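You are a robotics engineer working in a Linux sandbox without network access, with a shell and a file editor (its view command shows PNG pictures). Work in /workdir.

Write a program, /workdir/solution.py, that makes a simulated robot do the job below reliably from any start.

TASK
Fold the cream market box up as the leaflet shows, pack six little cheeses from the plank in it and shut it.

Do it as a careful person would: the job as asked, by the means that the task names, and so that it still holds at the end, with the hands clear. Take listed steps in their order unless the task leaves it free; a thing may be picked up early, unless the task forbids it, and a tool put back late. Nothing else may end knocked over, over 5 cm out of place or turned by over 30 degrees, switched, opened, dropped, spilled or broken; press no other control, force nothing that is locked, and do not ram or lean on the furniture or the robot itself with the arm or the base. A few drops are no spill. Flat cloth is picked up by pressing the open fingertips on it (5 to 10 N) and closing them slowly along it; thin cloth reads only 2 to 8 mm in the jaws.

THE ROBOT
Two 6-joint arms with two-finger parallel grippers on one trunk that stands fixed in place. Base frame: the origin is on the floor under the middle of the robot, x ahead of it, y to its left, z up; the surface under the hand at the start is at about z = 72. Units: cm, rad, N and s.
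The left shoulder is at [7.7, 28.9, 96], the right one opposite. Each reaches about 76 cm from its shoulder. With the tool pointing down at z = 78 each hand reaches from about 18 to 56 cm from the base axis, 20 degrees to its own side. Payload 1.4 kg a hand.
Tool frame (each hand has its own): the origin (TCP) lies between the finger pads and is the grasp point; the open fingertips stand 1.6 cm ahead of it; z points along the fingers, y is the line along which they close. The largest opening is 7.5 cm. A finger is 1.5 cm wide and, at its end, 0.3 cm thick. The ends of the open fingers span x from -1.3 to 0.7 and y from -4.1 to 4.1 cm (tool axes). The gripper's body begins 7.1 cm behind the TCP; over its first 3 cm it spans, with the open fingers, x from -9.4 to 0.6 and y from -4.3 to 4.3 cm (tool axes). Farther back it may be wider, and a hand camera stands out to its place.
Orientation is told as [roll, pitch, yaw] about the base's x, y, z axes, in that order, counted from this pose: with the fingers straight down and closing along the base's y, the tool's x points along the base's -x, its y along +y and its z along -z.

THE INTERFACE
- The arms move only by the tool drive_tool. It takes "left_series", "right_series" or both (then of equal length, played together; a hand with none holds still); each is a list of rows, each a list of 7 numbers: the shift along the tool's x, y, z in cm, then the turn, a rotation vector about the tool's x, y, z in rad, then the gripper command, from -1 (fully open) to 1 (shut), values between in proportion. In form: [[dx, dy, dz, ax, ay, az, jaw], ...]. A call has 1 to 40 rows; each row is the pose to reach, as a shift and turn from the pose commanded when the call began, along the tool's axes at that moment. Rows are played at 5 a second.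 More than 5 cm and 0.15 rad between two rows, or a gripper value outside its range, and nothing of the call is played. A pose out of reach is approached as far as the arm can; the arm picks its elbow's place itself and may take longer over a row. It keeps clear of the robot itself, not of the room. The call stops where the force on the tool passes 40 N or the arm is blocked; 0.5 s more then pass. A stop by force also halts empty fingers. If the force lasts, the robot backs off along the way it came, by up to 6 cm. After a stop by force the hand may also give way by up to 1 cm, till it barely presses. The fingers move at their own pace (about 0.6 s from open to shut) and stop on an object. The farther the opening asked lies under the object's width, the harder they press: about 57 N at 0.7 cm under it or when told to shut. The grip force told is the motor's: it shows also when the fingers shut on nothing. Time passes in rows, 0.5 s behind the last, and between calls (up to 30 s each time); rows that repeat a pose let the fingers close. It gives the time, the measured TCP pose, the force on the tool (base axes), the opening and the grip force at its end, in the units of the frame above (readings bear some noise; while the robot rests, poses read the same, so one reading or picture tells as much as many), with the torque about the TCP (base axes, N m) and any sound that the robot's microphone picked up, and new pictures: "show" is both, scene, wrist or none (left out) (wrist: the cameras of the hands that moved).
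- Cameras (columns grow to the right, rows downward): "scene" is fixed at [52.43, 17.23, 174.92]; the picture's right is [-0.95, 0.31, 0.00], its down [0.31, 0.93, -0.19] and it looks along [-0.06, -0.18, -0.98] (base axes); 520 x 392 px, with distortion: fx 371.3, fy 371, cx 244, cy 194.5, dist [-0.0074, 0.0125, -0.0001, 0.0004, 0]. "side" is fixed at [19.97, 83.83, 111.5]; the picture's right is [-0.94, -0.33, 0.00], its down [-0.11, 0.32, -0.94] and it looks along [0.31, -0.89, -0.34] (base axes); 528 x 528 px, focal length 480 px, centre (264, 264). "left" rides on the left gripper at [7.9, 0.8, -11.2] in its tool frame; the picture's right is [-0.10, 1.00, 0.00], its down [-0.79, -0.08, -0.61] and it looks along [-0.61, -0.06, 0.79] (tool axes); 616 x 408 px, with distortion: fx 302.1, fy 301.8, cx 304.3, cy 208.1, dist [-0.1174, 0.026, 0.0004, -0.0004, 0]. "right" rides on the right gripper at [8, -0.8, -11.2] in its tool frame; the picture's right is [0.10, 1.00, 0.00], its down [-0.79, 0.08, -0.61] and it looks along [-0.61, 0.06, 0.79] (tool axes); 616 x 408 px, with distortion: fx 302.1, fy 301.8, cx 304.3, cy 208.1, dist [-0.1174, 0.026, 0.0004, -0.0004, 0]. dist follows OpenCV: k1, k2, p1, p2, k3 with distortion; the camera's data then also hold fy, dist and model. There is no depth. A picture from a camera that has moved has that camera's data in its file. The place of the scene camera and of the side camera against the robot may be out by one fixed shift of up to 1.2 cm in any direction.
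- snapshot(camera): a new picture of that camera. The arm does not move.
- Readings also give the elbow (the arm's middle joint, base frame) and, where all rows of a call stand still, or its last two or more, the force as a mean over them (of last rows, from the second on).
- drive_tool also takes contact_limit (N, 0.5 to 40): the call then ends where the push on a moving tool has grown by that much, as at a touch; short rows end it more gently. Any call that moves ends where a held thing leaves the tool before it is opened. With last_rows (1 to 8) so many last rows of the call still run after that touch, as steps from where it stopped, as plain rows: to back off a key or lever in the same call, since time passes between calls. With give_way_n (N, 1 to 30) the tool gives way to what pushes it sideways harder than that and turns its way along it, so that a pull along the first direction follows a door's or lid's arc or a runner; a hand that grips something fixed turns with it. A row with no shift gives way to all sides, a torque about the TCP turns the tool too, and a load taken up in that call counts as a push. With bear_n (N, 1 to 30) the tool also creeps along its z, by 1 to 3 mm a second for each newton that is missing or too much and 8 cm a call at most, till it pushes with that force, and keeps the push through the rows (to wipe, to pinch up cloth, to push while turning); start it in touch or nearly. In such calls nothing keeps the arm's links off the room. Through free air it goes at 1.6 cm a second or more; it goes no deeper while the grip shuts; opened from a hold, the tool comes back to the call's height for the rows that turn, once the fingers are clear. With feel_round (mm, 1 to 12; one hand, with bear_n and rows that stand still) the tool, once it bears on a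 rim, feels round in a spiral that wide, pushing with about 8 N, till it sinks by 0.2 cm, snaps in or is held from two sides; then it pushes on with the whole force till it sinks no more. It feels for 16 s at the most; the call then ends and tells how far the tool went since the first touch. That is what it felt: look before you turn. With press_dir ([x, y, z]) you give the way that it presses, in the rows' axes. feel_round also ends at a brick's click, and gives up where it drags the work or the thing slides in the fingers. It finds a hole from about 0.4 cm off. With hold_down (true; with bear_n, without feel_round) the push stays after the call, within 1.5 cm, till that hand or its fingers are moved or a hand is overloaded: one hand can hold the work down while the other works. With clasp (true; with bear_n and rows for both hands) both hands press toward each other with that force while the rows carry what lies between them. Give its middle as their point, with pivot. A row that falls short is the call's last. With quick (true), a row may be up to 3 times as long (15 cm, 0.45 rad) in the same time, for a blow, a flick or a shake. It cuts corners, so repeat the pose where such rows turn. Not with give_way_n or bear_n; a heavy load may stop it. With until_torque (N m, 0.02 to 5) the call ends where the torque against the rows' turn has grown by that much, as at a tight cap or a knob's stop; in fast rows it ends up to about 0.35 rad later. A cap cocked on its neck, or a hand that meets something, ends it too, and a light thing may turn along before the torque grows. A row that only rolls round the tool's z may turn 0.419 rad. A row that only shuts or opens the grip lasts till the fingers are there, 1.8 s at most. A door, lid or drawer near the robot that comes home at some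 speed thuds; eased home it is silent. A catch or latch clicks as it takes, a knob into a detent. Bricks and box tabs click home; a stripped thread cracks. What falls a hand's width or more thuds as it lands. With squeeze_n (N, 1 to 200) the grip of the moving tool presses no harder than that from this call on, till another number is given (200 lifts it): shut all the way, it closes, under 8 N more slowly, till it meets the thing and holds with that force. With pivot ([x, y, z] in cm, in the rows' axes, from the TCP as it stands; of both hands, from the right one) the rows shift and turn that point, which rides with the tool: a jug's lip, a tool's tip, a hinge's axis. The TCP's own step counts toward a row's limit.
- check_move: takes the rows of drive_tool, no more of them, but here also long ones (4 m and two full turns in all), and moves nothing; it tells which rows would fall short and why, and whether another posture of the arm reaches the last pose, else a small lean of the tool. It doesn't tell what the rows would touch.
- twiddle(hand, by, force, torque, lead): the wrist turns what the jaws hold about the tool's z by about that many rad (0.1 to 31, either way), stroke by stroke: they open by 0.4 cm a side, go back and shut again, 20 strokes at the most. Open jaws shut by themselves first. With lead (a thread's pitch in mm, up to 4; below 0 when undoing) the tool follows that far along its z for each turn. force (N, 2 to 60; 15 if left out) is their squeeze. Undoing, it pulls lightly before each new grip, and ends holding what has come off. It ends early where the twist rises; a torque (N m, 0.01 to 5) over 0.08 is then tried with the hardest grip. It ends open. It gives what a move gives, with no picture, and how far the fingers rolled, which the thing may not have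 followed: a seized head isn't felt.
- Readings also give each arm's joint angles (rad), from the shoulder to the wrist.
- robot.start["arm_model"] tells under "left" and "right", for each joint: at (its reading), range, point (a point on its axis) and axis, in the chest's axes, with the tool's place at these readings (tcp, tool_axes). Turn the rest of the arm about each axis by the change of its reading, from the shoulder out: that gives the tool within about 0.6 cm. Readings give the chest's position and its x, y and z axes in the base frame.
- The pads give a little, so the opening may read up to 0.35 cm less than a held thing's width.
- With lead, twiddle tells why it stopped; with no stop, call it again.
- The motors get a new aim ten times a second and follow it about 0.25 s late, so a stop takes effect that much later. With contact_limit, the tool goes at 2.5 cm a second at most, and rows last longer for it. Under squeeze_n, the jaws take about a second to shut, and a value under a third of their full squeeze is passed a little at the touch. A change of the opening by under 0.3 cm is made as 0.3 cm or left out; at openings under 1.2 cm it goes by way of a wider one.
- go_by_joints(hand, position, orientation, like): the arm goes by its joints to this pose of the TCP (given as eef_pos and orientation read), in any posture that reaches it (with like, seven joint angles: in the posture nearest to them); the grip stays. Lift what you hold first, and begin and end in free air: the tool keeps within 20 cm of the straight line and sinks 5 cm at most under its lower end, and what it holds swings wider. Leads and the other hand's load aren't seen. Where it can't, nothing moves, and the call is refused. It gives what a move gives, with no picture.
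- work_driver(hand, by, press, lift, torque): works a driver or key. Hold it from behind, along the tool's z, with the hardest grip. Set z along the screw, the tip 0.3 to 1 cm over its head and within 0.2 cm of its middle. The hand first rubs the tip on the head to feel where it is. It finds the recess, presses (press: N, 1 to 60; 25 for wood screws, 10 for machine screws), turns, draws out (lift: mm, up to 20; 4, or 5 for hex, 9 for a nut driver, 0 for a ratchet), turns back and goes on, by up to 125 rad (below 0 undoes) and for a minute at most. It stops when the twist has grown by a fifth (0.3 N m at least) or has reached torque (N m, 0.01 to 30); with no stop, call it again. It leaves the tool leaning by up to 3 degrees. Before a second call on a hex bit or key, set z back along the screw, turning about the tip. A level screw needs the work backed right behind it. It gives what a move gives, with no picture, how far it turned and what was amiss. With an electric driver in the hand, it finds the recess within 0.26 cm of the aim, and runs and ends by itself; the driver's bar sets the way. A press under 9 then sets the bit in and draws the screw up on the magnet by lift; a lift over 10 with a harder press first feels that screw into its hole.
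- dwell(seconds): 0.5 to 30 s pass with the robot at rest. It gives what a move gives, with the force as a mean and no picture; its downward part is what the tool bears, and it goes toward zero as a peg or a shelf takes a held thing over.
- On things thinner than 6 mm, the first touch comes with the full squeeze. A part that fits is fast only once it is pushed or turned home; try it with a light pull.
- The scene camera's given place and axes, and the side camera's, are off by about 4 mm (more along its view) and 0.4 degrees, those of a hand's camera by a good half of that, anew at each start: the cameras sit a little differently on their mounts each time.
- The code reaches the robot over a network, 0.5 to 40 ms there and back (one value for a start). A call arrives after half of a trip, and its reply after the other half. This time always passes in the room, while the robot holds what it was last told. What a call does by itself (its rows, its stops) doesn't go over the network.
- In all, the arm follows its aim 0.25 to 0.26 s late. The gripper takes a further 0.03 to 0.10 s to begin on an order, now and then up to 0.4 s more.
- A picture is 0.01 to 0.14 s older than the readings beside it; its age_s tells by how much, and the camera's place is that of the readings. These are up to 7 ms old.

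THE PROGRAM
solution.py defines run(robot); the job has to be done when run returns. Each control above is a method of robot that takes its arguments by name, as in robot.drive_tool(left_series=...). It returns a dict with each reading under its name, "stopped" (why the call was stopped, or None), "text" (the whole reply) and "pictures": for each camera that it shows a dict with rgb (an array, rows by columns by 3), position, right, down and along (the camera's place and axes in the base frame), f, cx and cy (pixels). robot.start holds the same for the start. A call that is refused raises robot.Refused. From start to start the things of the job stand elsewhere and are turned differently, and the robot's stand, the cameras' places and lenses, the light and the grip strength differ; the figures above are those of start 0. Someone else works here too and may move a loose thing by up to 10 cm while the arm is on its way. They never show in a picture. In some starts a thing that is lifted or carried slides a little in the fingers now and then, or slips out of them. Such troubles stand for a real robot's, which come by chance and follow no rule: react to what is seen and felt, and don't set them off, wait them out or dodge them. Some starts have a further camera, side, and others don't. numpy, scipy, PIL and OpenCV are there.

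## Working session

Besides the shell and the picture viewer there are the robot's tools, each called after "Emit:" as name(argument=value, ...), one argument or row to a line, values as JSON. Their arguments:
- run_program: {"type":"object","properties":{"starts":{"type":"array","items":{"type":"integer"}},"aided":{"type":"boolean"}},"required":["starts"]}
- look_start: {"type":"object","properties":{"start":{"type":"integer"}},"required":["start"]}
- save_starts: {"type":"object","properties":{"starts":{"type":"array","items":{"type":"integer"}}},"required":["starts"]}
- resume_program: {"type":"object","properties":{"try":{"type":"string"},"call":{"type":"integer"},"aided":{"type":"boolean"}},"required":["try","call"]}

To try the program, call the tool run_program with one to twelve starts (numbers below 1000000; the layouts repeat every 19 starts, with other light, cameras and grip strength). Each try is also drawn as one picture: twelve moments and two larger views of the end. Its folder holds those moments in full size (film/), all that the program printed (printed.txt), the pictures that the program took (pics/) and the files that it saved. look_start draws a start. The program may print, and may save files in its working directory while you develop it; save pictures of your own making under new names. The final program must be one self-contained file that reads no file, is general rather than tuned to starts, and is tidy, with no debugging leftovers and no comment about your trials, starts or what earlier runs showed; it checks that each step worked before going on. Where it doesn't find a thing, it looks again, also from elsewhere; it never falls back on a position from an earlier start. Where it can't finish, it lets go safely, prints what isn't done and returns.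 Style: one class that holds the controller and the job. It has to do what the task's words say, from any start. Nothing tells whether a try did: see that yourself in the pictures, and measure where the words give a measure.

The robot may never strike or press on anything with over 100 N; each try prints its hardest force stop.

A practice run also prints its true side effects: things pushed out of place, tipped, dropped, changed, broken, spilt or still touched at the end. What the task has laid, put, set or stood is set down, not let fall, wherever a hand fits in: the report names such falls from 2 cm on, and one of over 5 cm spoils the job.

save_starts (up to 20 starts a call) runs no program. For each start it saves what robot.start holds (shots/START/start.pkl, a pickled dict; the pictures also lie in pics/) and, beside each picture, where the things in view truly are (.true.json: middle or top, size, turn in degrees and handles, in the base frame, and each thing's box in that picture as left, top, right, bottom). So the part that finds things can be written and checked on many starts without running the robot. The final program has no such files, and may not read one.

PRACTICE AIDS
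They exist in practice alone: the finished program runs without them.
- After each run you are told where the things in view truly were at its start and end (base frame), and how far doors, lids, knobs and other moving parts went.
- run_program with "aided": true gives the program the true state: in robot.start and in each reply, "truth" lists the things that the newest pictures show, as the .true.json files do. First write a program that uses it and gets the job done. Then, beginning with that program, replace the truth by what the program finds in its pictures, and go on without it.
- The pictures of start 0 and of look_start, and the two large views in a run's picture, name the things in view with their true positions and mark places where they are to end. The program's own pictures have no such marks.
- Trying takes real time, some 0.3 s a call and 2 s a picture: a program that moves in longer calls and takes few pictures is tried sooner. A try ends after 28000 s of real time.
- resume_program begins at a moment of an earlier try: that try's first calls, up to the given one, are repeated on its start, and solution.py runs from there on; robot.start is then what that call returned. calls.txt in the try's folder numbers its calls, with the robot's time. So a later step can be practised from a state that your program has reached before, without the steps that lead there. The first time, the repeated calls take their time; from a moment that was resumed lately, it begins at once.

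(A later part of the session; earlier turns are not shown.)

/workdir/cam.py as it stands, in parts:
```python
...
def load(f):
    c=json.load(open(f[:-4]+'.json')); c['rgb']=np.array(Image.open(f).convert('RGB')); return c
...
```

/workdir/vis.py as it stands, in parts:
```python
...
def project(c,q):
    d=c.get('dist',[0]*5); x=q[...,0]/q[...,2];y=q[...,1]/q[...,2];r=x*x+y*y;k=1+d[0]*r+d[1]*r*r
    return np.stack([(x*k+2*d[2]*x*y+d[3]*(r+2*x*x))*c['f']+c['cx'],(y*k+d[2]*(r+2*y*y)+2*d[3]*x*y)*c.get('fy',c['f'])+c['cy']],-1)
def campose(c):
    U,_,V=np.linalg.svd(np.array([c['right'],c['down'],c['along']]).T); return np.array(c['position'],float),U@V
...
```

View /workdir/tmp/t.png

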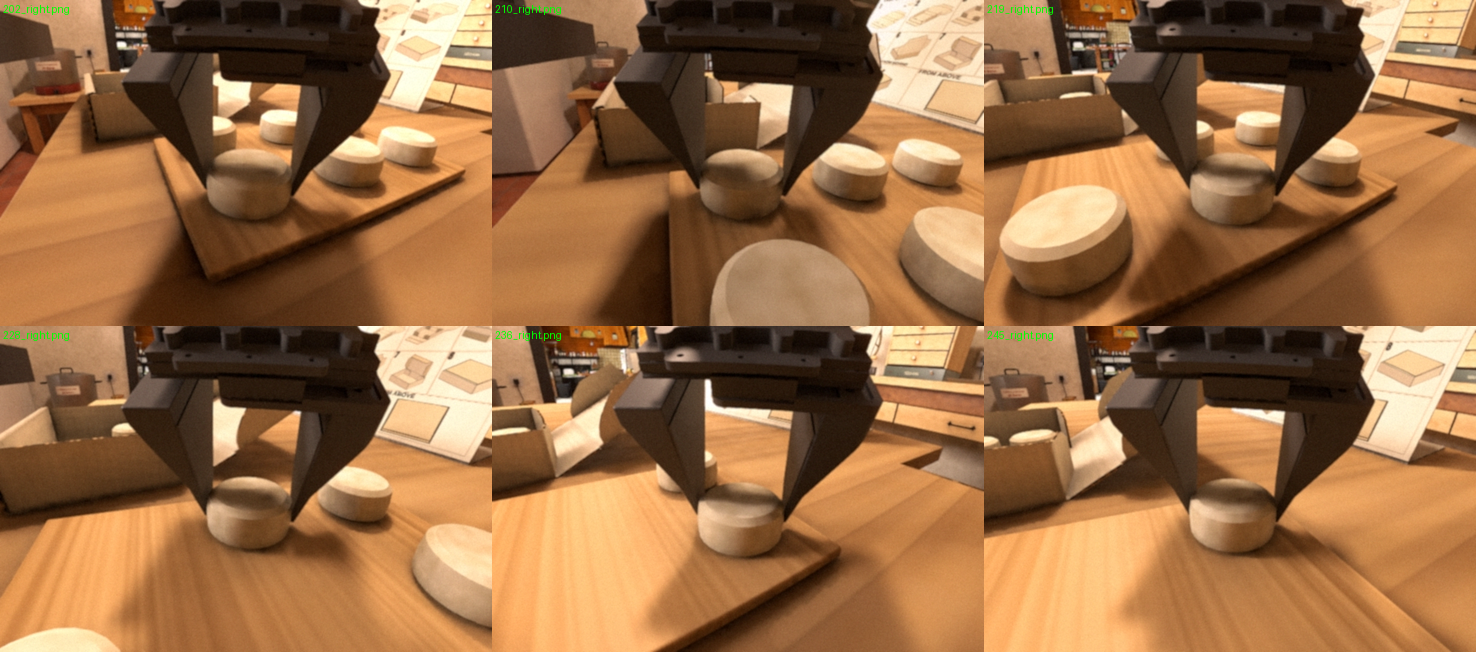

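```bash
cd /workdir && python3 - <<'E'
import json,pickle,numpy as np,glob
names=set()
for i in range(19):
    T=[t for f in glob.glob(f'/workdir/shots/{i}/pics/*.true.json') for t in json.load(open(f))['things']]
    names|={t['name'] for t in T}
    print(i,sorted({tuple(t['centre']) for t in T if t['name']=='little cheese'}))
print(names)
print([t for t in T if t['name'] in('plank','little cheese','cream market box')][:3])
E
python3 - <<'E'
# top view of every layout, rectified to the table plane
import pickle,numpy as np,cv2,sys
sys.path.insert(0,'/workdir'); from vis import project,campose
out=[]
for i in range(19):
    c=pickle.load(open(f'/workdir/shots/{i}/start.pkl','rb'))['pictures']['scene']; p,R=campose(c)
    xs=np.arange(95,15,-.3); ys=np.arange(55,-35,-.3); X=np.stack([*np.meshgrid(xs,ys,indexing='ij'),np.full((len(xs),len(ys)),72.)],-1)
    u=project(c,(X-p)@R).astype(np.float32); im=cv2.remap(c['rgb'],u[...,0],u[...,1],cv2.INTER_LINEAR)
    for x in(70,80): cv2.line(im,(0,int((95-x)/.3)),(400,int((95-x)/.3)),(0,255,0))
    for y in(0,20,40): cv2.line(im,(int((55-y)/.3),0),(int((55-y)/.3),400),(0,128,255))
    cv2.putText(im,str(i),(3,15),0,.5,(0,255,0)); out.append(im)
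out.append(im*0)
cv2.imwrite('/workdir/tmp/t.png',np.vstack([np.hstack(out[k:k+5]) for k in range(0,20,5)])[...,::-1])
E
```

```text
0 [(36.8, -17.7, 74.2), (36.8, -9.3, 74.2), (45.0, -17.7, 74.2), (45.0, -9.3, 74.2), (53.2, -17.7, 74.2), (53.2, -9.3, 74.2)]
1 [(37.6, -9.6, 74.2), (37.8, -18.0, 74.2), (45.8, -9.4, 74.2), (46.0, -17.8, 74.2), (54.0, -9.1, 74.2), (54.2, -17.5, 74.2)]
2 [(38.5, -17.5, 74.2), (38.7, -9.1, 74.2), (46.7, -17.6, 74.2), (46.9, -9.2, 74.2), (54.9, -17.8, 74.2), (55.1, -9.4, 74.2)]
3 [(36.8, -17.7, 74.2), (36.8, -9.3, 74.2), (45.0, -17.7, 74.2), (45.0, -9.3, 74.2), (53.2, -17.7, 74.2), (53.2, -9.3, 74.2)]
4 [(35.5, -17.1, 74.2), (36.1, -8.7, 74.2), (43.7, -17.7, 74.2), (44.3, -9.3, 74.2), (51.9, -18.3, 74.2), (52.5, -9.9, 74.2)]
5 [(33.5, -17.3, 74.2), (33.8, -8.9, 74.2), (41.6, -17.7, 74.2), (42.0, -9.3, 74.2), (49.8, -18.1, 74.2), (50.2, -9.7, 74.2)]
6 [(37.8, -17.1, 74.2), (38.4, -8.7, 74.2), (46.0, -17.7, 74.2), (46.6, -9.3, 74.2), (54.1, -18.3, 74.2), (54.8, -9.9, 74.2)]
7 [(36.8, -17.7, 74.2), (36.8, -9.3, 74.2), (45.0, -17.7, 74.2), (45.0, -9.3, 74.2), (53.2, -17.7, 74.2), (53.2, -9.3, 74.2)]
8 [(36.8, -17.7, 74.2), (36.8, -9.3, 74.2), (45.0, -17.7, 74.2), (45.0, -9.3, 74.2), (53.2, -17.7, 74.2), (53.2, -9.3, 74.2)]
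9 [(36.8, -17.7, 74.2), (36.8, -9.3, 74.2), (45.0, -17.7, 74.2), (45.0, -9.3, 74.2), (53.2, -17.7, 74.2), (53.2, -9.3, 74.2)]
10 [(34.6, -10.0, 74.2), (35.2, -18.4, 74.2), (42.7, -9.4, 74.2), (43.4, -17.8, 74.2), (50.9, -8.8, 74.2), (51.5, -17.2, 74.2)]
11 [(36.8, -17.7, 74.2), (36.8, -9.3, 74.2), (45.0, -17.7, 74.2), (45.0, -9.3, 74.2), (53.2, -17.7, 74.2), (53.2, -9.3, 74.2)]
12 [(35.7, -16.2, 74.2), (37.2, -7.9, 74.2), (43.7, -17.7, 74.2), (45.2, -9.4, 74.2), (51.8, -19.2, 74.2), (53.3, -10.9, 74.2)]
13 [(35.7, -17.6, 74.2), (35.9, -9.2, 74.2), (43.9, -17.7, 74.2), (44.1, -9.3, 74.2), (52.1, -17.9, 74.2), (52.3, -9.5, 74.2)]
14 [(36.8, -17.7, 74.2), (36.8, -9.3, 74.2), (45.0, -17.7, 74.2), (45.0, -9.3, 74.2), (53.2, -17.7, 74.2), (53.2, -9.3, 74.2)]
15 [(34.3, -17.4, 74.2), (34.5, -9.0, 74.2), (42.5, -17.7, 74.2), (42.7, -9.3, 74.2), (50.7, -17.9, 74.2), (50.9, -9.5, 74.2)]
16 [(36.8, -17.7, 74.2), (36.8, -9.3, 74.2), (45.0, -17.7, 74.2), (45.0, -9.3, 74.2), (53.2, -17.7, 74.2), (53.2, -9.3, 74.2)]
17 [(33.8, -16.6, 74.2), (34.9, -8.2, 74.2), (42.0, -17.6, 74.2), (43.1, -9.3, 74.2), (50.1, -18.7, 74.2), (51.2, -10.4, 74.2)]
18 [(32.7, -11.7, 74.2), (34.8, -19.9, 74.2), (40.7, -9.7, 74.2), (42.7, -17.9, 74.2), (48.6, -7.7, 74.2), (50.7, -15.9, 74.2)]
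{'cream market box right front ear', 'cream market box left side', 'cream market box', 'cream market box right side', 'cream market box inside', 'plank', 'cream market box left front ear', 'cream market box back wall', 'cream market box inner wall', 'cream market box right back ear', 'little cheese', 'cream market box wall top', 'cream market box front wall', 'cream market box right lid wing'}
[{'name': 'cream market box', 'centre': [42.3, 17.7, 72.1], 'size': [19.3, 14.3, 0.3], 'yaw': -105.0, 'tilt': 0, 'foot_top_z': [72.0, 72.3], 'box': [200, 308, 360, 388]}, {'name': 'little cheese', 'centre': [48.6, -7.7, 74.2], 'size': [5.1, 5.1, 2.4], 'yaw': -42.0, 'tilt': 0, 'foot_top_z': [73.0, 75.4], 'box': [303, 259, 329, 279]}, {'name': 'little cheese', 'centre': [40.7, -9.7, 74.2], 'size': [5.1, 5.1, 2.4], 'yaw': -147.0, 'tilt': 0, 'foot_top_z': [73.0, 75.4], 'box': [346, 264, 373, 284]}]
```

View /workdir/tmp/t.png

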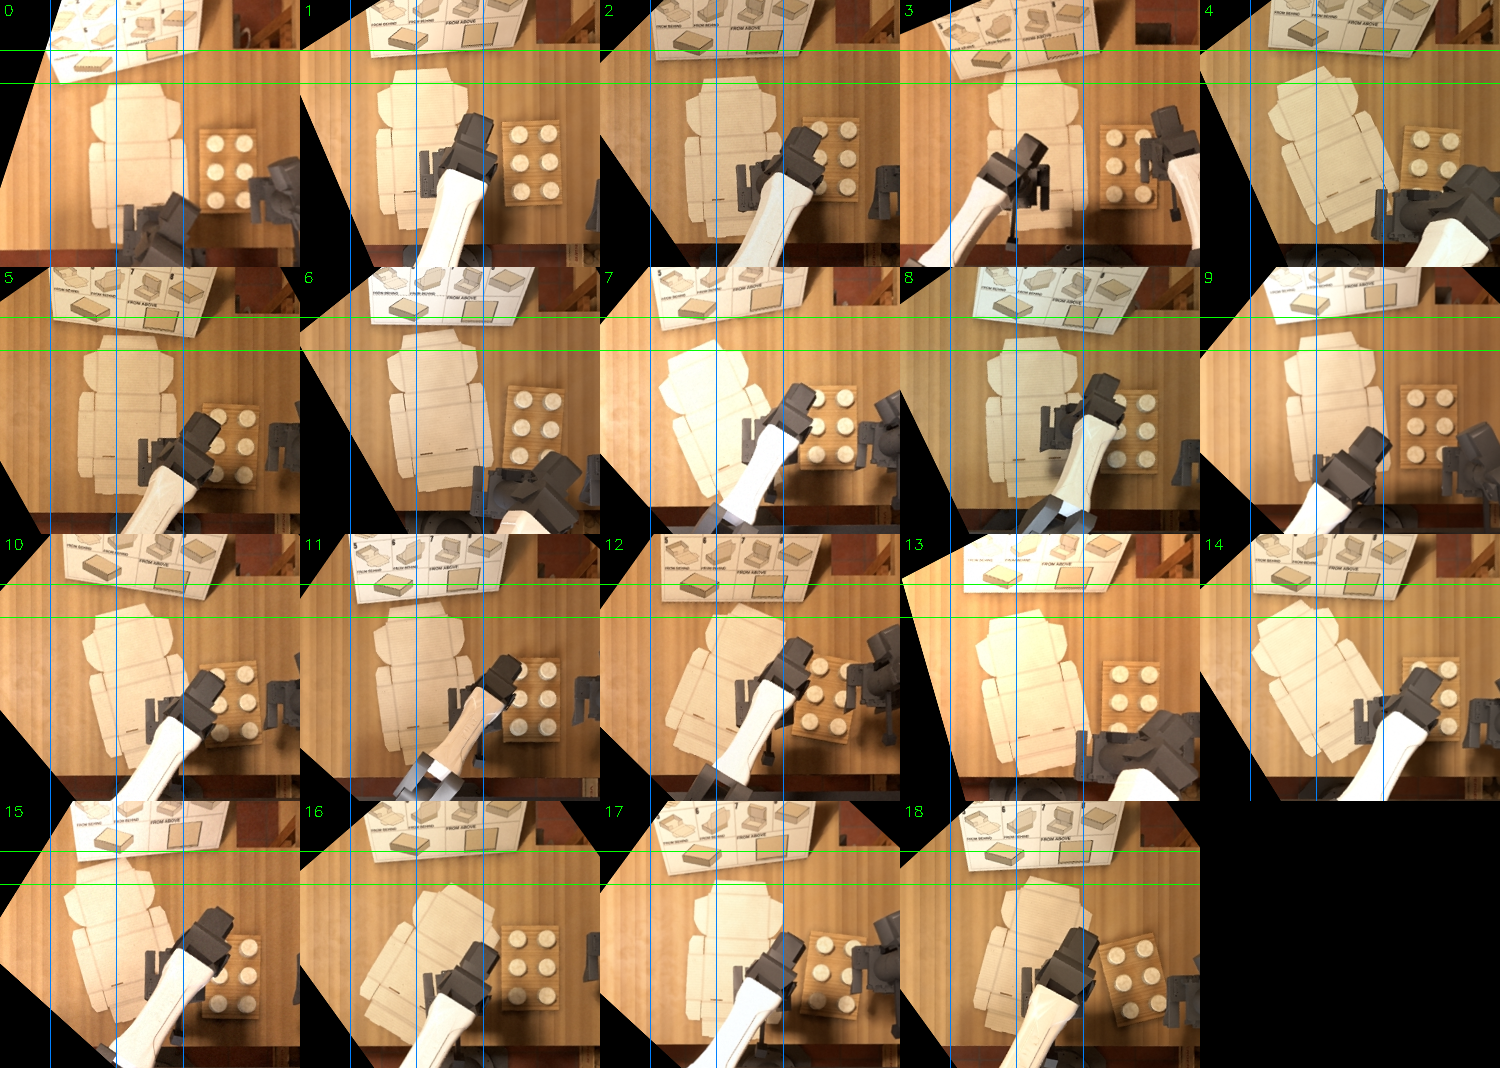

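```bash
cd /workdir && for r in 028 033 034 040 041 042 043 049; do echo "== $r"; sed -n '/^def body/,/try: body/p' runs/${r}_start0/solution.py | grep -v "^def \|try: body"; done; grep -h carry runs/034_start0/log.txt runs/040_start0/log.txt | cut -c1-200
```

```text
== 028
    c.truth()
    T=c.side_grip('left',38).turn; low=(0,2.25,1.6)
    c.move([Way((-1,17.5,3),T,4.5,low),Way((-.5,16.5,.6),T,4.5,low),Way((0,11.8,.4),T,4.5,low),c.side_grip('left',60,3)],step=1.2,tag='scoop')
    c.move([c.side_grip('left',60,w) for w in(1.5,0,0,0,0,0)],squeeze_n=40,tag='pinch')
    c.move(right=[c.side_grip('right',84,w) for w in(1,2,3,4)]+[c.side_grip('right',84,back=6),Way((-4,-30,16),lean(60,20,45))])
    c.crease_side('left',60); c.truth()
    for end in(-1,1):
        c.push_ear('right',end); c.truth()
    c.move(right=[c.side_grip('right',85,4,back=7)])
    c.move(right=[c.side_grip('right',85)]+[c.side_grip('right',87,w) for w in(2,0,0,0,0)]+[c.side_grip('right',87,lift=-.5)],step=1.5,squeeze_n=40)
    c.move([c.side_grip('left',86,w) for w in(1,2,3,4)]+[c.side_grip('left',86,back=6)]); c.truth()
    for end in(-1,1):
        c.push_ear('left',end); c.truth()
    c.snap('side','left')
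    log(c.true)
    c=Dev(robot,resume=(27,18))
== 033
    c.truth()
    g=lambda a,w=None,b=0: c.on_panel('right back ear',(10,-12),90,1,{'right back ear':a,'right side':72},w,b)
    c.move(right=[g(a) for a in sweep(140,100,6)]+[g(100,3)]*3+[g(100,3,6)],step=1)
    c.truth()
    c.carry(41,13,0,left=c.side_grip('left',88))
    c.take_side('right',0,24); c.leave_side('left')
    c.carry(41,14,18,right=c.side_grip('right',88,tilt=24))
    c.fold_ear('left',1,0,135)
    c.carry(46,14,20,right=c.side_grip('right',88,tilt=24))
    c.fold_ear('left',-1,25)
    c.carry(39,12,0,right=c.side_grip('right',88,tilt=24))
    c.take_side('left',0,-10)
    c.leave_side('right',0,24); c.truth()
    c.carry(37,12,0,left=c.side_grip('left',88,tilt=-10))
    c.take_side('right',0,-10)
    c.snap('side')
    c.pitch_front()
    c.snap('side')
    log(c.true)
    c=Dev(robot,resume=(32,38))
== 034
    c.truth()
    c.leave_side('right',0,-10)
    c.move(right=[Way((-2,-20,14),rx(18)@rz(45)@DOWN)])
    c.carry(48,12,0,left=c.side_grip('left',90,tilt=-10))
    c.roll_front()
    log(c.true)
    c=Dev(robot,resume=(33,76))
== 040
    c.truth(); c.strict=False
    c.roll_front()
    c.move(right=[Way((-8,-25,16),rz(20)@DOWN)])
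    c.leave_side('left',0,-10); c.truth()
    g=lambda w,b=0,l=0: c.side_grip('left',90,w,b,.4+l,2,48)
    c.move([g(3.5,0,7)]); c.move([g(3.5)],step=1.5); c.move([g(0)]*5,squeeze_n=200)
    c.pitch_back(76)
    c.snap('side')
    log(c.true)
    c=Dev(robot,resume=(34,79))
== 041
    c.truth()
    c.take_front('right')
    g=lambda w,b=0,l=0: c.side_grip('left',90,w,b,.4+l,2,48)
    c.move([g(3.5)]*3+[g(3.5,0,7),Way((0,24,16),DOWN)])
    c.carry(38,12,0,right=c.front_grip('right'))
    c.raise_lid()
    c.leave_front('right')
    c.move(right=[Way((-4,-16,20),c.wing_grip('right',87,0,0).turn)])
    c.take_wing('right')
    c.snap('side')
    c.fold_wing('left')
    c.snap('side')
    c.fold_wing('right')
    c.snap('side')
    c.leave_wing('left')
    c.snap('side')
    log(c.true)
    c=Dev(robot,resume=(40,104))
== 042
    c.truth(); log(c.angles)
    start=26
    way=c.under_wing(start,4)
    c.move([way._replace(point=way.point+(0,0,8))])
    c.move([way],step=1.5); c.snap('side')
    c.move([c.under_wing(start)],step=1.5,tag='under'); c.snap('side')
    for a in (40,50,60,72,86):
        c.move([c.under_wing(a)],step=1.5,tag=str(a)); c.snap('side'); log({k:round(v) for k,v in c.seen.items()})
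    c=Dev(robot,resume=(41,109))
== 043
    c.truth()
    c.raise_lid()
    c.leave_front('right')
    c.move(right=[Way((-4,-16,20),c.wing_grip('right',87,0,0).turn)])
    c.take_wing('right')
    c.snap('side')
    c.fold_wing('left')
    c.snap('side')
    c.fold_wing('right')
    c.snap('side')
    c.leave_wing('left')
    c.snap('side')
    log(c.true)
    c=Dev(robot,resume=(41,109))
== 049
    c.hide=('RFE','LFE','WT','IW','FW','LS','RS','LBE','RBE')
    c.truth(); c.angles.update({'back wall':26,'lid':2})
    c.carry(37,24.5,-20,right=c.front_grip('right',lift=-.4))
    c.leave_front('right'); c.move(right=[c.fixed((32,-40,95),DOWN)]); c.truth()
    for name,final,pose in(('right lid wing',154,(37,17,0)),('left lid wing',154,(42,11,73)),('lid flap',125,(39,11,60))):
        wall=c.take_lid_part(name); c.snap('side')
        c.crease_lid_part(name,wall,final)
        c.origin,c.yaw=np.array([*pose[:2],TABLE]),pose[2]
        c.move([c.lid_grip(name,.6*final,0)],step=1,tag='carry')
        c.leave_lid_part(name,.6*final); c.snap('side')
    c=Dev(robot,resume=(41,109))
79 carry l(-0.5 9.2 2.0) d(-0.5 -0.4 0.4) F(-5.0 0.6 0.0) w0.19 B(-0.4 -0.4)+1/1 LS=89 LBE=79 LFE=83 FW=30 
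```

```bash
cd /workdir && cut -c1-175 runs/028_start0/log.txt | head -24; echo; cut -c1-190 runs/040_start0/log.txt
```

```text
19 scoop l(0.2 11.0 1.1) d(0.2 0.6 -0.3) F(-0.3 1.7 -2.0) B(0.2 -0.3)-1/0 LS=29 RS=86 
20 pinch l(0.3 10.2 1.7) d(0.3 -0.1 0.3) F(-0.8 0.5 1.7) w0.23 B(0.1 -0.5)-1/0 LS=58 RS=86 
21  r(-4.1 -30.2 15.8) d(-0.1 -0.2 -0.2) F(0.5 1.0 -0.6) B(0.2 -0.5)-1/0 LS=58 
22 over l(1.0 8.0 1.7) d(1.0 -0.6 1.4) F(-1.6 1.4 4.8) w0.27 B(1.0 -0.0)+2/0 LS=139 LFE=-4 LBE=-4 RS=83 
24  l(1.2 9.8 2.1) d(1.2 0.1 0.8) F(-1.6 -0.0 6.8) w0.23 B(1.5 0.0)+2/0 LS=88 
25  r(-10.3 -12.8 8.0) d(-0.3 -0.1 0.0) F(-0.4 -0.8 0.3) B(0.0 0.0)+0/0 LS=88 RS=83 
26  r(-7.2 -9.3 2.2) d(-2.5 -2.2 -0.8) F(-3.0 -3.9 2.5) B(0.0 0.0)+0/1 LS=88 RFE=8 RS=114 FW=-3 IW=2 
28  r(-8.0 -7.1 7.5) d(0.1 -0.5 -0.5) F(0.0 0.1 -1.6) B(-0.2 0.1)-2/1 LS=88 RS=83 
29  r(10.0 -12.7 8.1) d(-0.0 -0.0 0.1) F(-4.8 -1.6 -0.1) B(0.1 -0.0)+1/1 LS=88 RS=83 
30  r(6.5 -8.9 3.4) d(1.8 -1.8 0.4) F(4.4 -1.0 1.0) B(0.1 -0.0)+1/1 LS=88 RBE=10 RS=112 BW=-2 
32  r(8.3 -6.6 8.3) d(0.2 0.0 0.3) F(-1.8 -1.6 0.3) B(0.2 0.1)+2/0 LS=88 RS=83 
33  r(-3.6 -10.4 7.2) d(-0.1 -0.1 -0.3) F(1.4 0.5 0.1) B(0.0 0.0)+0/0 LS=88 RS=83 
34  r(-0.1 -9.8 1.8) d(-0.1 -0.0 0.8) F(-1.0 -1.9 1.8) w0.23 B(-0.0 -0.1)+0/0 RS=87 LS=88 
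35  l(-2.9 10.0 6.7) d(0.1 -0.1 -0.0) F(1.2 -0.3 -1.2) B(-0.1 -0.1)+0/0 RS=87 LS=84 
36  l(-10.0 12.7 7.8) d(-0.0 0.0 -0.2) F(0.2 0.2 -1.2) B(0.0 0.0)+0/0 RS=86 LS=84 
37  l(-5.9 8.5 2.7) d(-1.2 1.5 -0.3) F(-0.9 2.0 0.8) B(0.4 -0.6)+0/1 RS=87 LS=115 FW=-2 
39  l(-8.1 7.0 7.7) d(0.0 0.4 -0.3) F(-0.6 0.5 -0.8) B(0.1 -0.7)+1/0 RS=88 LS=84 
40  l(9.9 12.7 8.1) d(-0.1 0.0 0.1) F(-3.5 0.1 0.6) B(0.1 0.1)+0/0 RS=88 LS=84 
41  l(6.3 8.5 3.4) d(1.7 1.4 0.4) F(3.3 1.4 0.7) B(-0.1 0.0)+0/0 RS=88 LS=117 
43  l(7.9 6.8 7.6) d(-0.2 0.2 -0.4) F(-0.4 -0.0 -0.5) B(0.1 0.1)-1/0 RS=88 LS=84 
{'front wall': 0.0, 'wall top': 1.0, 'inner wall': 1.4, 'right front ear': 0.2, 'right side': 88.4, 'left front ear': 1.4, 'left side': 83.5, 'left back ear': 0.2, 'right back

80  r(-18.1 -3.2 12.3) d(-0.2 -0.2 -0.0) F(-0.9 -2.7 -0.2) B(0.0 0.0)+0/1 LS=89 LBE=79 LFE=83 FW=30 RFE=82 
81  r(-18.0 -2.9 3.2) d(-0.1 0.1 0.3) F(0.1 0.2 0.4) B(0.0 0.0)+0/1 LS=89 LBE=79 LFE=83 FW=30 RFE=82 
82 90 r(-6.9 -3.4 8.8) d(0.4 -0.4 0.3) F(-4.4 -2.9 1.0) B(0.2 -0.0)+0/1 LS=89 IW=5 WT=5 LBE=79 RFE=89 LFE=90 FW=89 RS=81 
83 t70 r(-2.6 -3.7 6.5) d(-0.3 -0.7 -0.1) F(-4.1 -3.5 4.5) B(0.9 -0.0)+2/0 LS=89 WT=58 IW=14 RFE=98 FW=91 LBE=79 LFE=95 RS=83 
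84 t100 r(-3.8 -3.4 4.1) d(-0.9 -0.4 -0.4) F(1.5 1.8 5.7) B(0.0 0.0)+1/0 LS=89 WT=92 IW=13 RFE=94 FW=91 LBE=79 LFE=91 RS=90 
85 t125 r(-4.0 -3.3 2.2) d(-0.6 -0.3 -0.8) F(3.0 2.8 4.7) B(-0.1 0.1)-0/0 LS=90 RFE=92 IW=34 WT=98 FW=90 LBE=79 LFE=90 RS=90 
86 t145 r(-5.0 -3.3 1.7) d(-0.7 -0.3 -0.4) F(-1.2 -1.0 4.2) B(-0.1 0.1)-0/0 LS=90 RFE=91 IW=49 FW=90 WT=97 LBE=79 LFE=90 RS=90 
87 low r(-6.2 -3.3 1.3) d(-0.8 -0.3 0.6) F(-1.7 -1.7 5.0) w3.61 B(-0.1 0.1)-0/0 LS=90 RFE=90 IW=47 FW=90 WT=97 LBE=79 LFE=90 RS=90 
88 shut r(-7.3 -3.2 1.3) d(-0.5 -0.2 0.6) F(-0.2 1.1 3.3) w0.87 B(0.1 0.2)-0/0 LS=90 RFE=90 IW=110 FW=90 WT=70 LBE=79 LFE=90 RS=88 
89  r(-7.1 -3.1 2.8) d(-0.3 -0.1 -0.7) F(-2.9 -1.3 -0.6) B(0.1 0.2)-0/0 LS=90 RFE=90 WT=70 IW=108 FW=90 LBE=79 LFE=90 RS=88 
90  r(-7.3 -3.2 3.1) d(-0.5 -0.2 -0.4) F(-1.6 0.1 -0.2) w0.87 B(0.1 0.2)-0/0 LS=90 RFE=90 WT=69 IW=111 FW=90 LBE=79 LFE=90 RS=88 
91 drag r(-7.3 -3.2 3.0) d(-0.5 -0.2 0.5) F(-4.5 -2.6 0.7) w0.91 B(0.1 0.2)-0/0 LS=90 RFE=90 WT=79 IW=102 FW=90 LBE=79 LFE=90 RS=89 
92  r(-7.0 -2.9 6.4) d(-0.2 0.1 -0.6) F(-1.4 -2.1 -0.3) B(0.1 0.3)-0/0 LS=90 WT=78 RFE=90 IW=101 FW=90 LBE=79 LFE=90 RS=89 
93 press r(-7.0 -3.0 7.7) d(-0.2 -0.0 -0.3) F(-1.1 -0.8 -0.1) B(0.1 0.3)-0/0 LS=90 WT=80 RFE=90 IW=99 LBE=79 FW=90 LFE=90 RS=89  heard: click, click
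94  r(-8.2 -24.9 15.8) d(-0.2 0.1 -0.2) F(-1.6 -0.9 -1.4) B(0.1 0.3)-0/0 LS=90 LBE=79 LFE=90 IW=99 WT=80 FW=90 
95  l(0.1 9.9 8.0) d(-0.1 0.0 -0.5) F(5.1 -0.4 -0.5) B(0.1 0.3)-0/0 LS=90 LBE=79 LFE=90 WT=80 IW=99 FW=90 
96  l(1.9 9.6 8.6) d(-0.1 -0.0 -0.4) F(1.8 0.3 0.3) B(0.0 0.0)+0/0 LS=90 LBE=79 LFE=90 WT=80 IW=99 FW=90 
97  l(2.0 9.7 2.1) d(-0.0 0.0 0.1) F(-0.3 0.1 0.7) B(0.0 0.0)+0/0 LS=90 LBE=79 LFE=90 IW=99 WT=80 FW=90 
98  l(2.0 9.7 2.0) d(0.0 0.0 0.1) F(-1.2 0.6 0.7) w0.23 B(0.0 0.0)+0/1 LS=90 LBE=79 LFE=90 IW=99 WT=80 FW=90 
99 pitch l(-0.9 9.6 4.1) d(1.1 -0.1 0.5) F(0.5 0.1 -0.2) w0.23 B(-3.4 -0.2)+1/17 LS=90 LBE=79 LFE=90 IW=99 WT=80 FW=90 BW=10 
100 pitch l(-3.4 9.2 5.6) d(2.1 -0.4 0.8) F(-1.5 0.8 1.7) w0.23 B(-6.2 -0.6)+0/35 LS=88 LBE=79 LFE=90 IW=99 WT=80 BW=22 FW=90 
101 pitch l(-10.6 9.4 5.8) d(0.6 -0.2 0.3) F(-2.5 0.5 2.1) w0.23 B(-13.4 -0.2)+0/75 LS=89 LBE=88 LFE=90 BW=68 IW=99 WT=80 FW=90 
103 unpitch l(2.0 9.7 2.1) d(-0.0 0.0 0.1) F(0.1 -0.1 1.1) w0.23 B(0.1 -0.0)+1/0 LS=89 LBE=83 LFE=90 IW=99 BW=31 WT=80 FW=90 
{'front wall': 89.5, 'wall top': 80.5, 'inner wall': 98.6, 'right front ear': 89.6, 'right side': 88.7, 'left front ear': 89.9, 'left side': 88.6, 'left back ear': 82.8, 'right back ear': 82
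```

```bash
cd /workdir && for r in 025 026 027 029 030 031 032; do echo "== $r"; sed -n '/^def body/,/try: body/p' runs/${r}_start0/solution.py | grep -v "^def \|try: body"; done | tail -90; cut -c1-150 runs/027_start0/log.txt | head -24; cut -c1-150 runs/032_start0/log.txt | head -24;  cut -c1-170 runs/033_start0/log.txt
```

```text
    c.move(right=[c.side_grip('right',85,4,back=7)])
    c.move(right=[c.side_grip('right',85)]+[c.side_grip('right',87,w) for w in(2,0,0,0,0)]+[c.side_grip('right',87,lift=-.5)],step=1.5,squeeze_n=40)
    c.move([c.side_grip('left',86,w) for w in(1,2,3,4)]+[c.side_grip('left',86,back=6)]); c.truth()
    for end in(-1,1):
        c.push_ear('left',end); c.truth()
    c.snap('side','left')
    c=Dev(robot,known=0)
== 027
    P=np.array([0,9.65,0.]); pin=lean(-90,15,-90)
    up=lambda t,a=27:c.tipped(c.side_grip('right',a),P,rx(-t))
    c.move(right=[up(t) for t in (15,22)],step=1.5,tag='22')
    c.move(right=[up(t) for t in (28,35)],step=1.5,tag='35')
    c.move(right=[up(t) for t in (42,50)],step=1.5,tag='50',show='both'); c.snap('side')
    c.wait(6)
    c.move(right=[up(t) for t in (42,35,25)],step=1.5,tag='25')
    c.move([Way((0,10.6,.5),pin,force=(0,0,-3)),Way((0,9,8),pin),Way((0,22,12),lean(-65,40,0),5)],step=1.5)
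    c.move(right=[up(15,30),up(5,35)]+[c.side_grip('right',a,lift=-.6) for a in sweep(40,70)],step=1.5)
    c.origin=np.array([38,12,TABLE]); c.yaw=23
    c.move(right=[c.side_grip('right',70,lift=.2)],step=1,tag='carry')
    c.crease_side('right',70)
    c.origin=np.array([39,12,TABLE]); c.yaw=4
    c.move(right=[c.side_grip('right',86,lift=0)],step=1,tag='carry'); c.truth(); c.snap('side','left')
    log(c.true)
    c=Dev(robot,resume=(26,5))
== 029
    c.truth()
    for end in(-1,1):
        c.push_ear('right',end); c.truth()
    c.move(right=[c.side_grip('right',85,4,back=7)])
    c.move(right=[c.side_grip('right',85)]+[c.side_grip('right',87,w) for w in(2,0,0,0,0)]+[c.side_grip('right',87,lift=-.5)],step=1.5,squeeze_n=40)
    c.move([c.side_grip('left',86,w) for w in(1,2,3,4)]+[c.side_grip('left',86,back=6)]); c.truth()
    for end in(-1,1):
        c.push_ear('left',end); c.truth()
    c.snap('side','left')
    log(c.true)
    c=Dev(robot,resume=(28,24))
== 030
    import re,time
    rng=np.random.default_rng(0); out=[]
    def query(h,poses):
        p0,R0=c.commands[h]
        rows=[[*map(float,R0.T@(p-p0)),*map(float,unspin(R0.T@R)),-1.] for p,R in poses]
        return c.robot.check_move(**{h+'_series':rows})['text']
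    def okik(h,p,R):
        q,e=c.inverse(h,p,R,c.joints(h)); return e<.06
    c.move([c.fixed((35,45,97),DOWN)],[c.fixed((42,-12,90),DOWN)])
    t0=time.time(); n=0
    while n<120:
        R=lean(rng.uniform(-100,100),rng.uniform(0,65),rng.uniform(-50,130)); y=rng.uniform(-8,15); z=rng.uniform(74,92)
        poses=[(np.array([x,y,z]),R) for x in np.arange(48,14,-1.)]
        poses=[x for x in poses if okik('right',*x)]
        if len(poses)<10: continue
        t=query('right',poses); out.append(('body',poses,t,None)); n+=1
        if n<4: log(t)
    log(time.time()-t0)
    c.move(right=[c.fixed((36,-25,92),DOWN)])
    for k in range(10):
        RL=lean(rng.uniform(-120,60),rng.uniform(0,40),rng.uniform(-100,40)); pl=np.array([42,16,88.])
        if not okik('left',pl,RL): continue
        c.strict=False; c.move([c.fixed(pl,RL,[0,7.5][k%2])]); n=0
        while n<25:
            R=lean(rng.uniform(-30,120),rng.uniform(0,45),rng.uniform(-50,130)); a=np.radians(rng.uniform(-170,-70)); d=np.array([np.cos(a),np.sin(a),0]); off=np.array([rng.uniform(-5,5),0,rng.uniform(-10,5)])
            poses=[(pl+off+d*s,R) for s in np.arange(34,2,-1.)]; poses=[x for x in poses if okik('right',*x)]
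            if len(poses)<15: continue
            out.append(('arm',poses,query('right',poses),(c.commands['left'],c.joints('left'),c.widths['left']))); n+=1
    pickle.dump(out,open('probe.pkl','wb')); log(time.time()-t0)
    c=Dev(robot,)
== 031
    c.carry(47,11,0,left=c.side_grip('left',88,lift=0))
    c.push_ear('right',-1); c.truth()
    c.carry(42,11,0,left=c.side_grip('left',88,lift=0))
    c.push_ear('right',1); c.truth()
    c.move(right=[c.side_grip('right',85,4,back=7)])
    c.move(right=[c.side_grip('right',85)]+[c.side_grip('right',87,w) for w in(2,0,0,0,0)]+[c.side_grip('right',87,lift=-.5)],step=1.5,squeeze_n=40)
    c.move([c.side_grip('left',86,w) for w in(1,2,3,4)]+[c.side_grip('left',86,back=6)]); c.truth()
    c.push_ear('left',1); c.truth()
    c.carry(47,11,0,right=c.side_grip('right',88,lift=0))
    c.push_ear('left',-1); c.truth()
    c.snap('side','left')
    log(c.true)
    c=Dev(robot,resume=(28,24))
== 032
    c.truth()
    c.carry(44,14,-8,left=c.side_grip('left',88))
    c.fold_ear('right',-1,15)
    c.carry(39,13,-8,left=c.side_grip('left',88))
    c.fold_ear('right',1,0)
    c.snap('side')
    log(c.true)
    c=Dev(robot,resume=(28,24))
6 22 r(-0.4 -9.6 7.5) d(-0.4 -0.4 -0.9) F(0.6 -1.5 -0.1) w0.23 B(0.0 0.6)+0/20 RS=29 LS=20 BW=5 
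7 35 r(-0.4 -7.6 11.6) d(-0.4 -0.8 -0.8) F(-2.4 -3.4 -0.5) w0.23 B(0.1 1.4)+1/31 RS=31 LS=31 BW=9 
8 50 r(-0.6 -4.0 16.0) d(-0.6 -1.0 -0.2) F(-3.8 -4.9 -0.1) w0.23 B(0.2 3.0)+1/47 RS=31 LS=47 BW=15 
11 25 r(-0.1 -8.8 9.6) d(-0.1 -0.1 0.2) F(0.9 -0.7 2.0) w0.23 B(0.3 0.8)+1/26 RS=26 LS=26 BW=6 
12  l(-0.1 22.0 12.0) d(-0.1 -0.0 -0.0) F(1.5 1.0 -0.4) B(0.7 1.2)+1/26 RS=25 BW=4 LS=25 
13  r(-0.1 -9.7 1.2) d(-0.1 0.4 0.3) F(-0.8 -1.2 1.3) w0.23 B(0.5 0.6)+1/0 RS=67 LS=25 
14 carry r(0.3 -9.8 2.2) d(0.3 0.4 0.5) F(-0.5 1.2 1.8) w0.23 B(0.9 0.6)+0/3 RS=66 
15 over r(0.5 -7.9 1.2) d(0.5 0.6 0.9) F(-1.5 -1.3 1.9) w0.27 B(2.0 0.0)+1/0 RS=139 RFE=-3 RBE=-3 
17  r(0.5 -9.6 1.6) d(0.5 0.1 0.4) F(1.1 -0.4 -0.7) w0.23 B(1.2 -0.1)+2/1 RS=88 
18 carry r(0.3 -9.5 1.6) d(0.3 0.3 0.0) F(-1.3 0.3 1.2) w0.23 B(0.8 0.2)+2/0 RS=85 LS=24 
{'front wall': 0.6, 'wall top': -0.0, 'inner wall': -0.0, 'right front ear': -1.1, 'right side': 85.0, 'left front ear': 0.0, 'left side': 24.3, 'left
25 carry l(0.7 9.5 2.2) d(0.7 -0.2 0.6) F(-2.3 -0.1 -0.1) w0.23 B(0.7 -0.1)+0/1 LS=87 
26  r(-10.1 -10.0 8.7) d(-0.1 -0.1 0.2) F(0.1 -1.1 0.1) B(0.0 0.0)+0/1 LS=87 RS=83 
27  r(-10.0 -9.7 2.8) d(0.0 0.1 0.3) F(-0.8 -1.1 1.3) B(0.0 0.0)+0/1 LS=87 RS=83 
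28 pinch r(-9.9 -9.9 2.5) d(-0.0 -0.1 -0.2) F(-0.3 0.7 0.3) w0.34 B(0.0 0.0)+0/1 LS=87 RFE=12 RS=68 
29 over r(-4.9 -8.8 3.0) d(-0.5 -0.3 -0.0) F(0.8 0.4 0.3) w0.23 B(0.0 0.0)+0/1 LS=88 RFE=138 RS=71 
31 back r(-7.3 -7.4 2.9) d(-0.2 -0.4 -0.1) F(-2.8 -1.5 2.1) w0.23 B(0.1 0.0)+1/0 LS=87 RFE=86 RS=80 
32 off r(-7.4 -8.1 8.4) d(-0.3 -0.1 -0.6) F(-0.4 0.2 -0.4) B(0.1 0.0)+1/0 LS=87 RFE=82 RS=80 
33 carry l(1.1 9.8 2.1) d(1.1 0.1 0.6) F(1.4 0.5 0.8) w0.23 B(1.3 0.2)+1/0 LS=87 RFE=82 RS=80 
34  r(9.9 -10.0 8.5) d(-0.1 0.0 0.0) F(4.5 3.1 0.3) B(0.0 0.0)+0/0 LS=87 RS=80 
35  r(10.0 -9.9 2.9) d(0.0 0.1 0.5) F(1.5 1.2 0.6) B(0.0 0.0)+0/0 LS=87 RS=80 
36 pinch r(9.7 -10.6 1.9) d(-0.3 -0.0 -0.4) F(4.1 1.7 -0.9) w1.06 B(0.0 0.0)+0/0 LS=87 RS=80 
37 over r(4.3 -8.4 2.6) d(-0.0 -0.0 -0.4) F(0.8 1.4 -2.1) w0.23 B(0.2 0.1)+1/0 LS=88 RBE=140 RS=71 RFE=82 
39 back r(8.2 -5.2 5.2) d(1.1 1.7 2.1) F(-0.8 0.5 2.1) w0.23 B(0.0 0.0)+0/0 LS=87 RBE=90 RS=79  right hand out of reach, approached as far as the arm 
HALT
39  r(6.1 -9.3 8.6) d(-0.1 -0.0 -0.5) F(0.8 0.9 -0.6) B(0.0 0.0)+0/0 LS=88 RBE=83 RS=71 RFE=82 
40 carry l(0.5 9.2 2.2) d(0.5 -0.5 0.6) F(-0.1 0.7 1.6) w0.23 B(0.4 -0.5)-1/1 LS=86 RBE=83 RS=71 RFE=82 
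41  r(-0.5 -10.5 8.0) d(-0.1 -0.2 -0.3) F(-0.7 -0.5 -1.1) B(0.0 0.0)+0/1 LS=86 RS=71 RFE=82 RBE=83 
42  r(-0.1 -10.0 1.7) d(-0.1 0.1 0.2) F(-0.8 -2.0 1.6) B(0.0 0.0)+0/1 RS=71 LS=86 RFE=82 RBE=83 
43 took r(-0.1 -9.7 1.9) d(-0.1 0.0 0.3) F(-1.7 -1.1 1.4) w0.19 B(0.1 0.1)+1/0 RS=87 LS=86 RFE=82 RBE=83 
44  l(-0.7 9.9 8.0) d(-0.2 0.1 -0.4) F(0.4 -0.6 -1.4) B(0.1 0.1)+1/0 RS=87 LS=84 RFE=82 RBE=83 
45 carry r(-0.1 -9.6 1.8) d(-0.1 0.1 0.3) F(-2.5 -0.8 0.5) w0.19 B(0.1 0.2)+1/0 RS=88 RFE=82 LS=83 RBE=83 
46  l(9.8 9.9 8.6) d(-0.2 -0.0 0.1) F(-2.5 0.0 0.3) B(0.0 0.0)+0/0 RS=88 RFE=82 RBE=83 LS=83 
47  l(10.1 9.9 2.7) d(0.1 0.0 0.2) F(-0.0 -0.3 0.9) B(0.0 0.0)+0/0 RS=88 RFE=82 RBE=83 LS=83 
48 pinch l(10.1 10.5 2.4) d(0.1 -0.1 0.1) F(2.8 -0.0 0.2) w0.49 B(0.0 0.0)+0/0 RS=88 LBE=-4 RFE=82 RBE=83 LS=72 
49 over l(4.1 8.1 3.1) d(-0.5 -0.1 -0.0) F(0.1 -0.0 0.1) w0.23 B(-0.1 0.0)+0/0 RS=88 LBE=133 LS=72 RFE=82 RBE=83 
51 back l(6.7 7.2 3.5) d(-0.2 -0.1 0.1) F(-0.9 0.0 -0.5) w0.23 B(0.0 0.1)+0/0 RS=88 LBE=88 RFE=82 LS=72 RBE=83 
52 off l(6.7 8.8 8.6) d(-0.2 -0.1 -0.5) F(-1.7 0.7 0.2) B(0.0 0.1)+0/0 RS=88 LBE=79 RFE=82 RBE=83 LS=72 
53 carry r(-0.4 -9.5 1.8) d(-0.4 0.2 0.2) F(-5.7 -1.1 2.9) w0.19 B(-0.2 0.5)+1/1 RS=88 RFE=82 LS=72 RBE=83 LBE=79 
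54  l(-9.9 10.4 8.4) d(0.1 0.0 0.0) F(1.1 -1.9 0.5) B(0.0 0.0)+0/1 RS=88 RFE=82 RBE=83 LS=72 
55  l(-10.0 10.4 2.5) d(0.0 -0.0 0.2) F(-0.1 0.8 1.8) B(0.0 0.0)+0/1 RS=88 RFE=82 RBE=83 LS=72 
56 pinch l(-9.8 9.6 2.7) d(-0.1 0.3 -0.2) F(-1.4 0.4 0.8) w0.27 B(0.0 0.0)+1/0 RS=88 LFE=25 RFE=82 RBE=83 LS=67 
57 over l(-5.1 8.7 3.0) d(-0.8 0.3 -0.1) F(-2.4 2.0 0.3) w0.23 B(0.1 -0.1)+1/0 RS=88 LFE=140 LS=72 RFE=82 RBE=83 LBE=79 
59 back l(-7.2 7.7 3.3) d(-0.3 0.4 -0.1) F(1.4 -0.9 2.5) w0.23 B(0.1 -0.0)+1/0 RS=88 LFE=89 RFE=82 LS=72 RBE=83 
60 off l(-7.2 9.0 8.8) d(-0.2 0.1 -0.3) F(0.3 -0.9 -0.6) B(0.1 -0.0)+1/0 RS=88 LFE=83 RFE=82 RBE=83 LS=72 
61 carry r(0.4 -9.4 1.9) d(0.4 0.3 0.4) F(0.9 0.7 0.9) w0.19 B(0.6 0.2)+1/0 RS=87 RFE=82 LFE=83 RBE=83 LS=72 LBE=79 
62  l(0.2 10.4 8.4) d(0.0 -0.0 -0.0) F(-2.1 -0.7 0.2) B(0.0 0.0)+0/0 RS=87 RFE=82 LS=72 RBE=83 LBE=79 LFE=83 
63  l(0.0 10.2 1.8) d(0.0 0.1 0.3) F(-0.3 0.8 0.5) B(0.0 0.0)+0/0 RS=87 LS=72 RFE=82 LBE=79 LFE=83 RBE=83 
64 took l(-0.1 9.6 1.7) d(-0.1 -0.1 0.2) F(-2.2 1.3 2.1) w0.23 B(-0.1 0.0)+0/0 LS=87 RS=87 RFE=82 LBE=79 LFE=83 RBE=83 
65  r(-0.6 -10.1 8.0) d(-0.2 -0.2 -0.5) F(0.0 0.0 -1.7) B(0.0 0.0)+0/0 LS=87 RS=83 LBE=79 LFE=83 RFE=82 RBE=83 
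66 carry l(0.3 9.6 1.8) d(0.3 -0.1 0.2) F(4.1 0.0 3.1) w0.19 B(0.6 0.0)+2/0 LS=87 RS=83 LBE=79 LFE=83 RBE=83 RFE=82 
67  r(0.1 -10.0 8.5) d(-0.0 -0.0 -0.0) F(-3.2 -3.0 -0.2) B(0.0 0.0)+0/0 LS=87 LBE=79 RS=83 LFE=83 RBE=83 RFE=82 
68  r(0.1 -9.8 1.8) d(0.1 -0.0 0.3) F(0.8 0.4 0.2) B(0.0 0.0)+0/0 LS=87 RS=83 RBE=83 LBE=79 LFE=83 RFE=82 
69 took r(-0.1 -10.0 1.6) d(-0.1 -0.3 0.1) F(-5.4 -3.2 0.4) w0.19 B(0.1 -0.0)+0/0 LS=88 RS=87 RBE=83 LBE=79 LFE=83 RFE=82 
71 pitch l(1.5 9.8 3.8) d(-1.3 0.1 -0.1) F(1.1 -0.5 1.9) w0.19 r(1.6 -9.8 3.8) d(-1.2 -0.1 -0.1) F(-0.3 -1.9 0.9) w0.19 B(2.0 0.0)+0/17 LS=87 RS=87 RBE=83 LBE=79 LFE=83 R
72 pitch l(6.5 9.9 7.0) d(-0.1 0.2 -0.1) F(0.7 0.7 1.3) w0.23 r(6.8 -9.5 7.6) d(0.2 0.2 0.5) F(-0.2 0.1 2.6) w0.19 B(8.4 0.2)+0/63 LS=88 RS=87 RBE=83 LBE=79 LFE=87 RFE=86
75 unpitch l(-0.1 9.8 1.8) d(-0.1 0.1 0.3) F(-0.6 1.0 0.4) w0.19 r(0.2 -9.9 1.7) d(0.2 -0.2 0.2) F(2.6 1.9 -0.1) w0.19 B(0.1 0.2)+1/0 LS=88 RS=88 RBE=83 LBE=79 LFE=83 RFE
{'front wall': 30.3, 'wall top': 0.0, 'inner wall': -0.0, 'right front ear': 82.1, 'right side': 88.0, 'left front ear': 82.6, 'left side': 88.5, 'left back ear': 78.9, '
```

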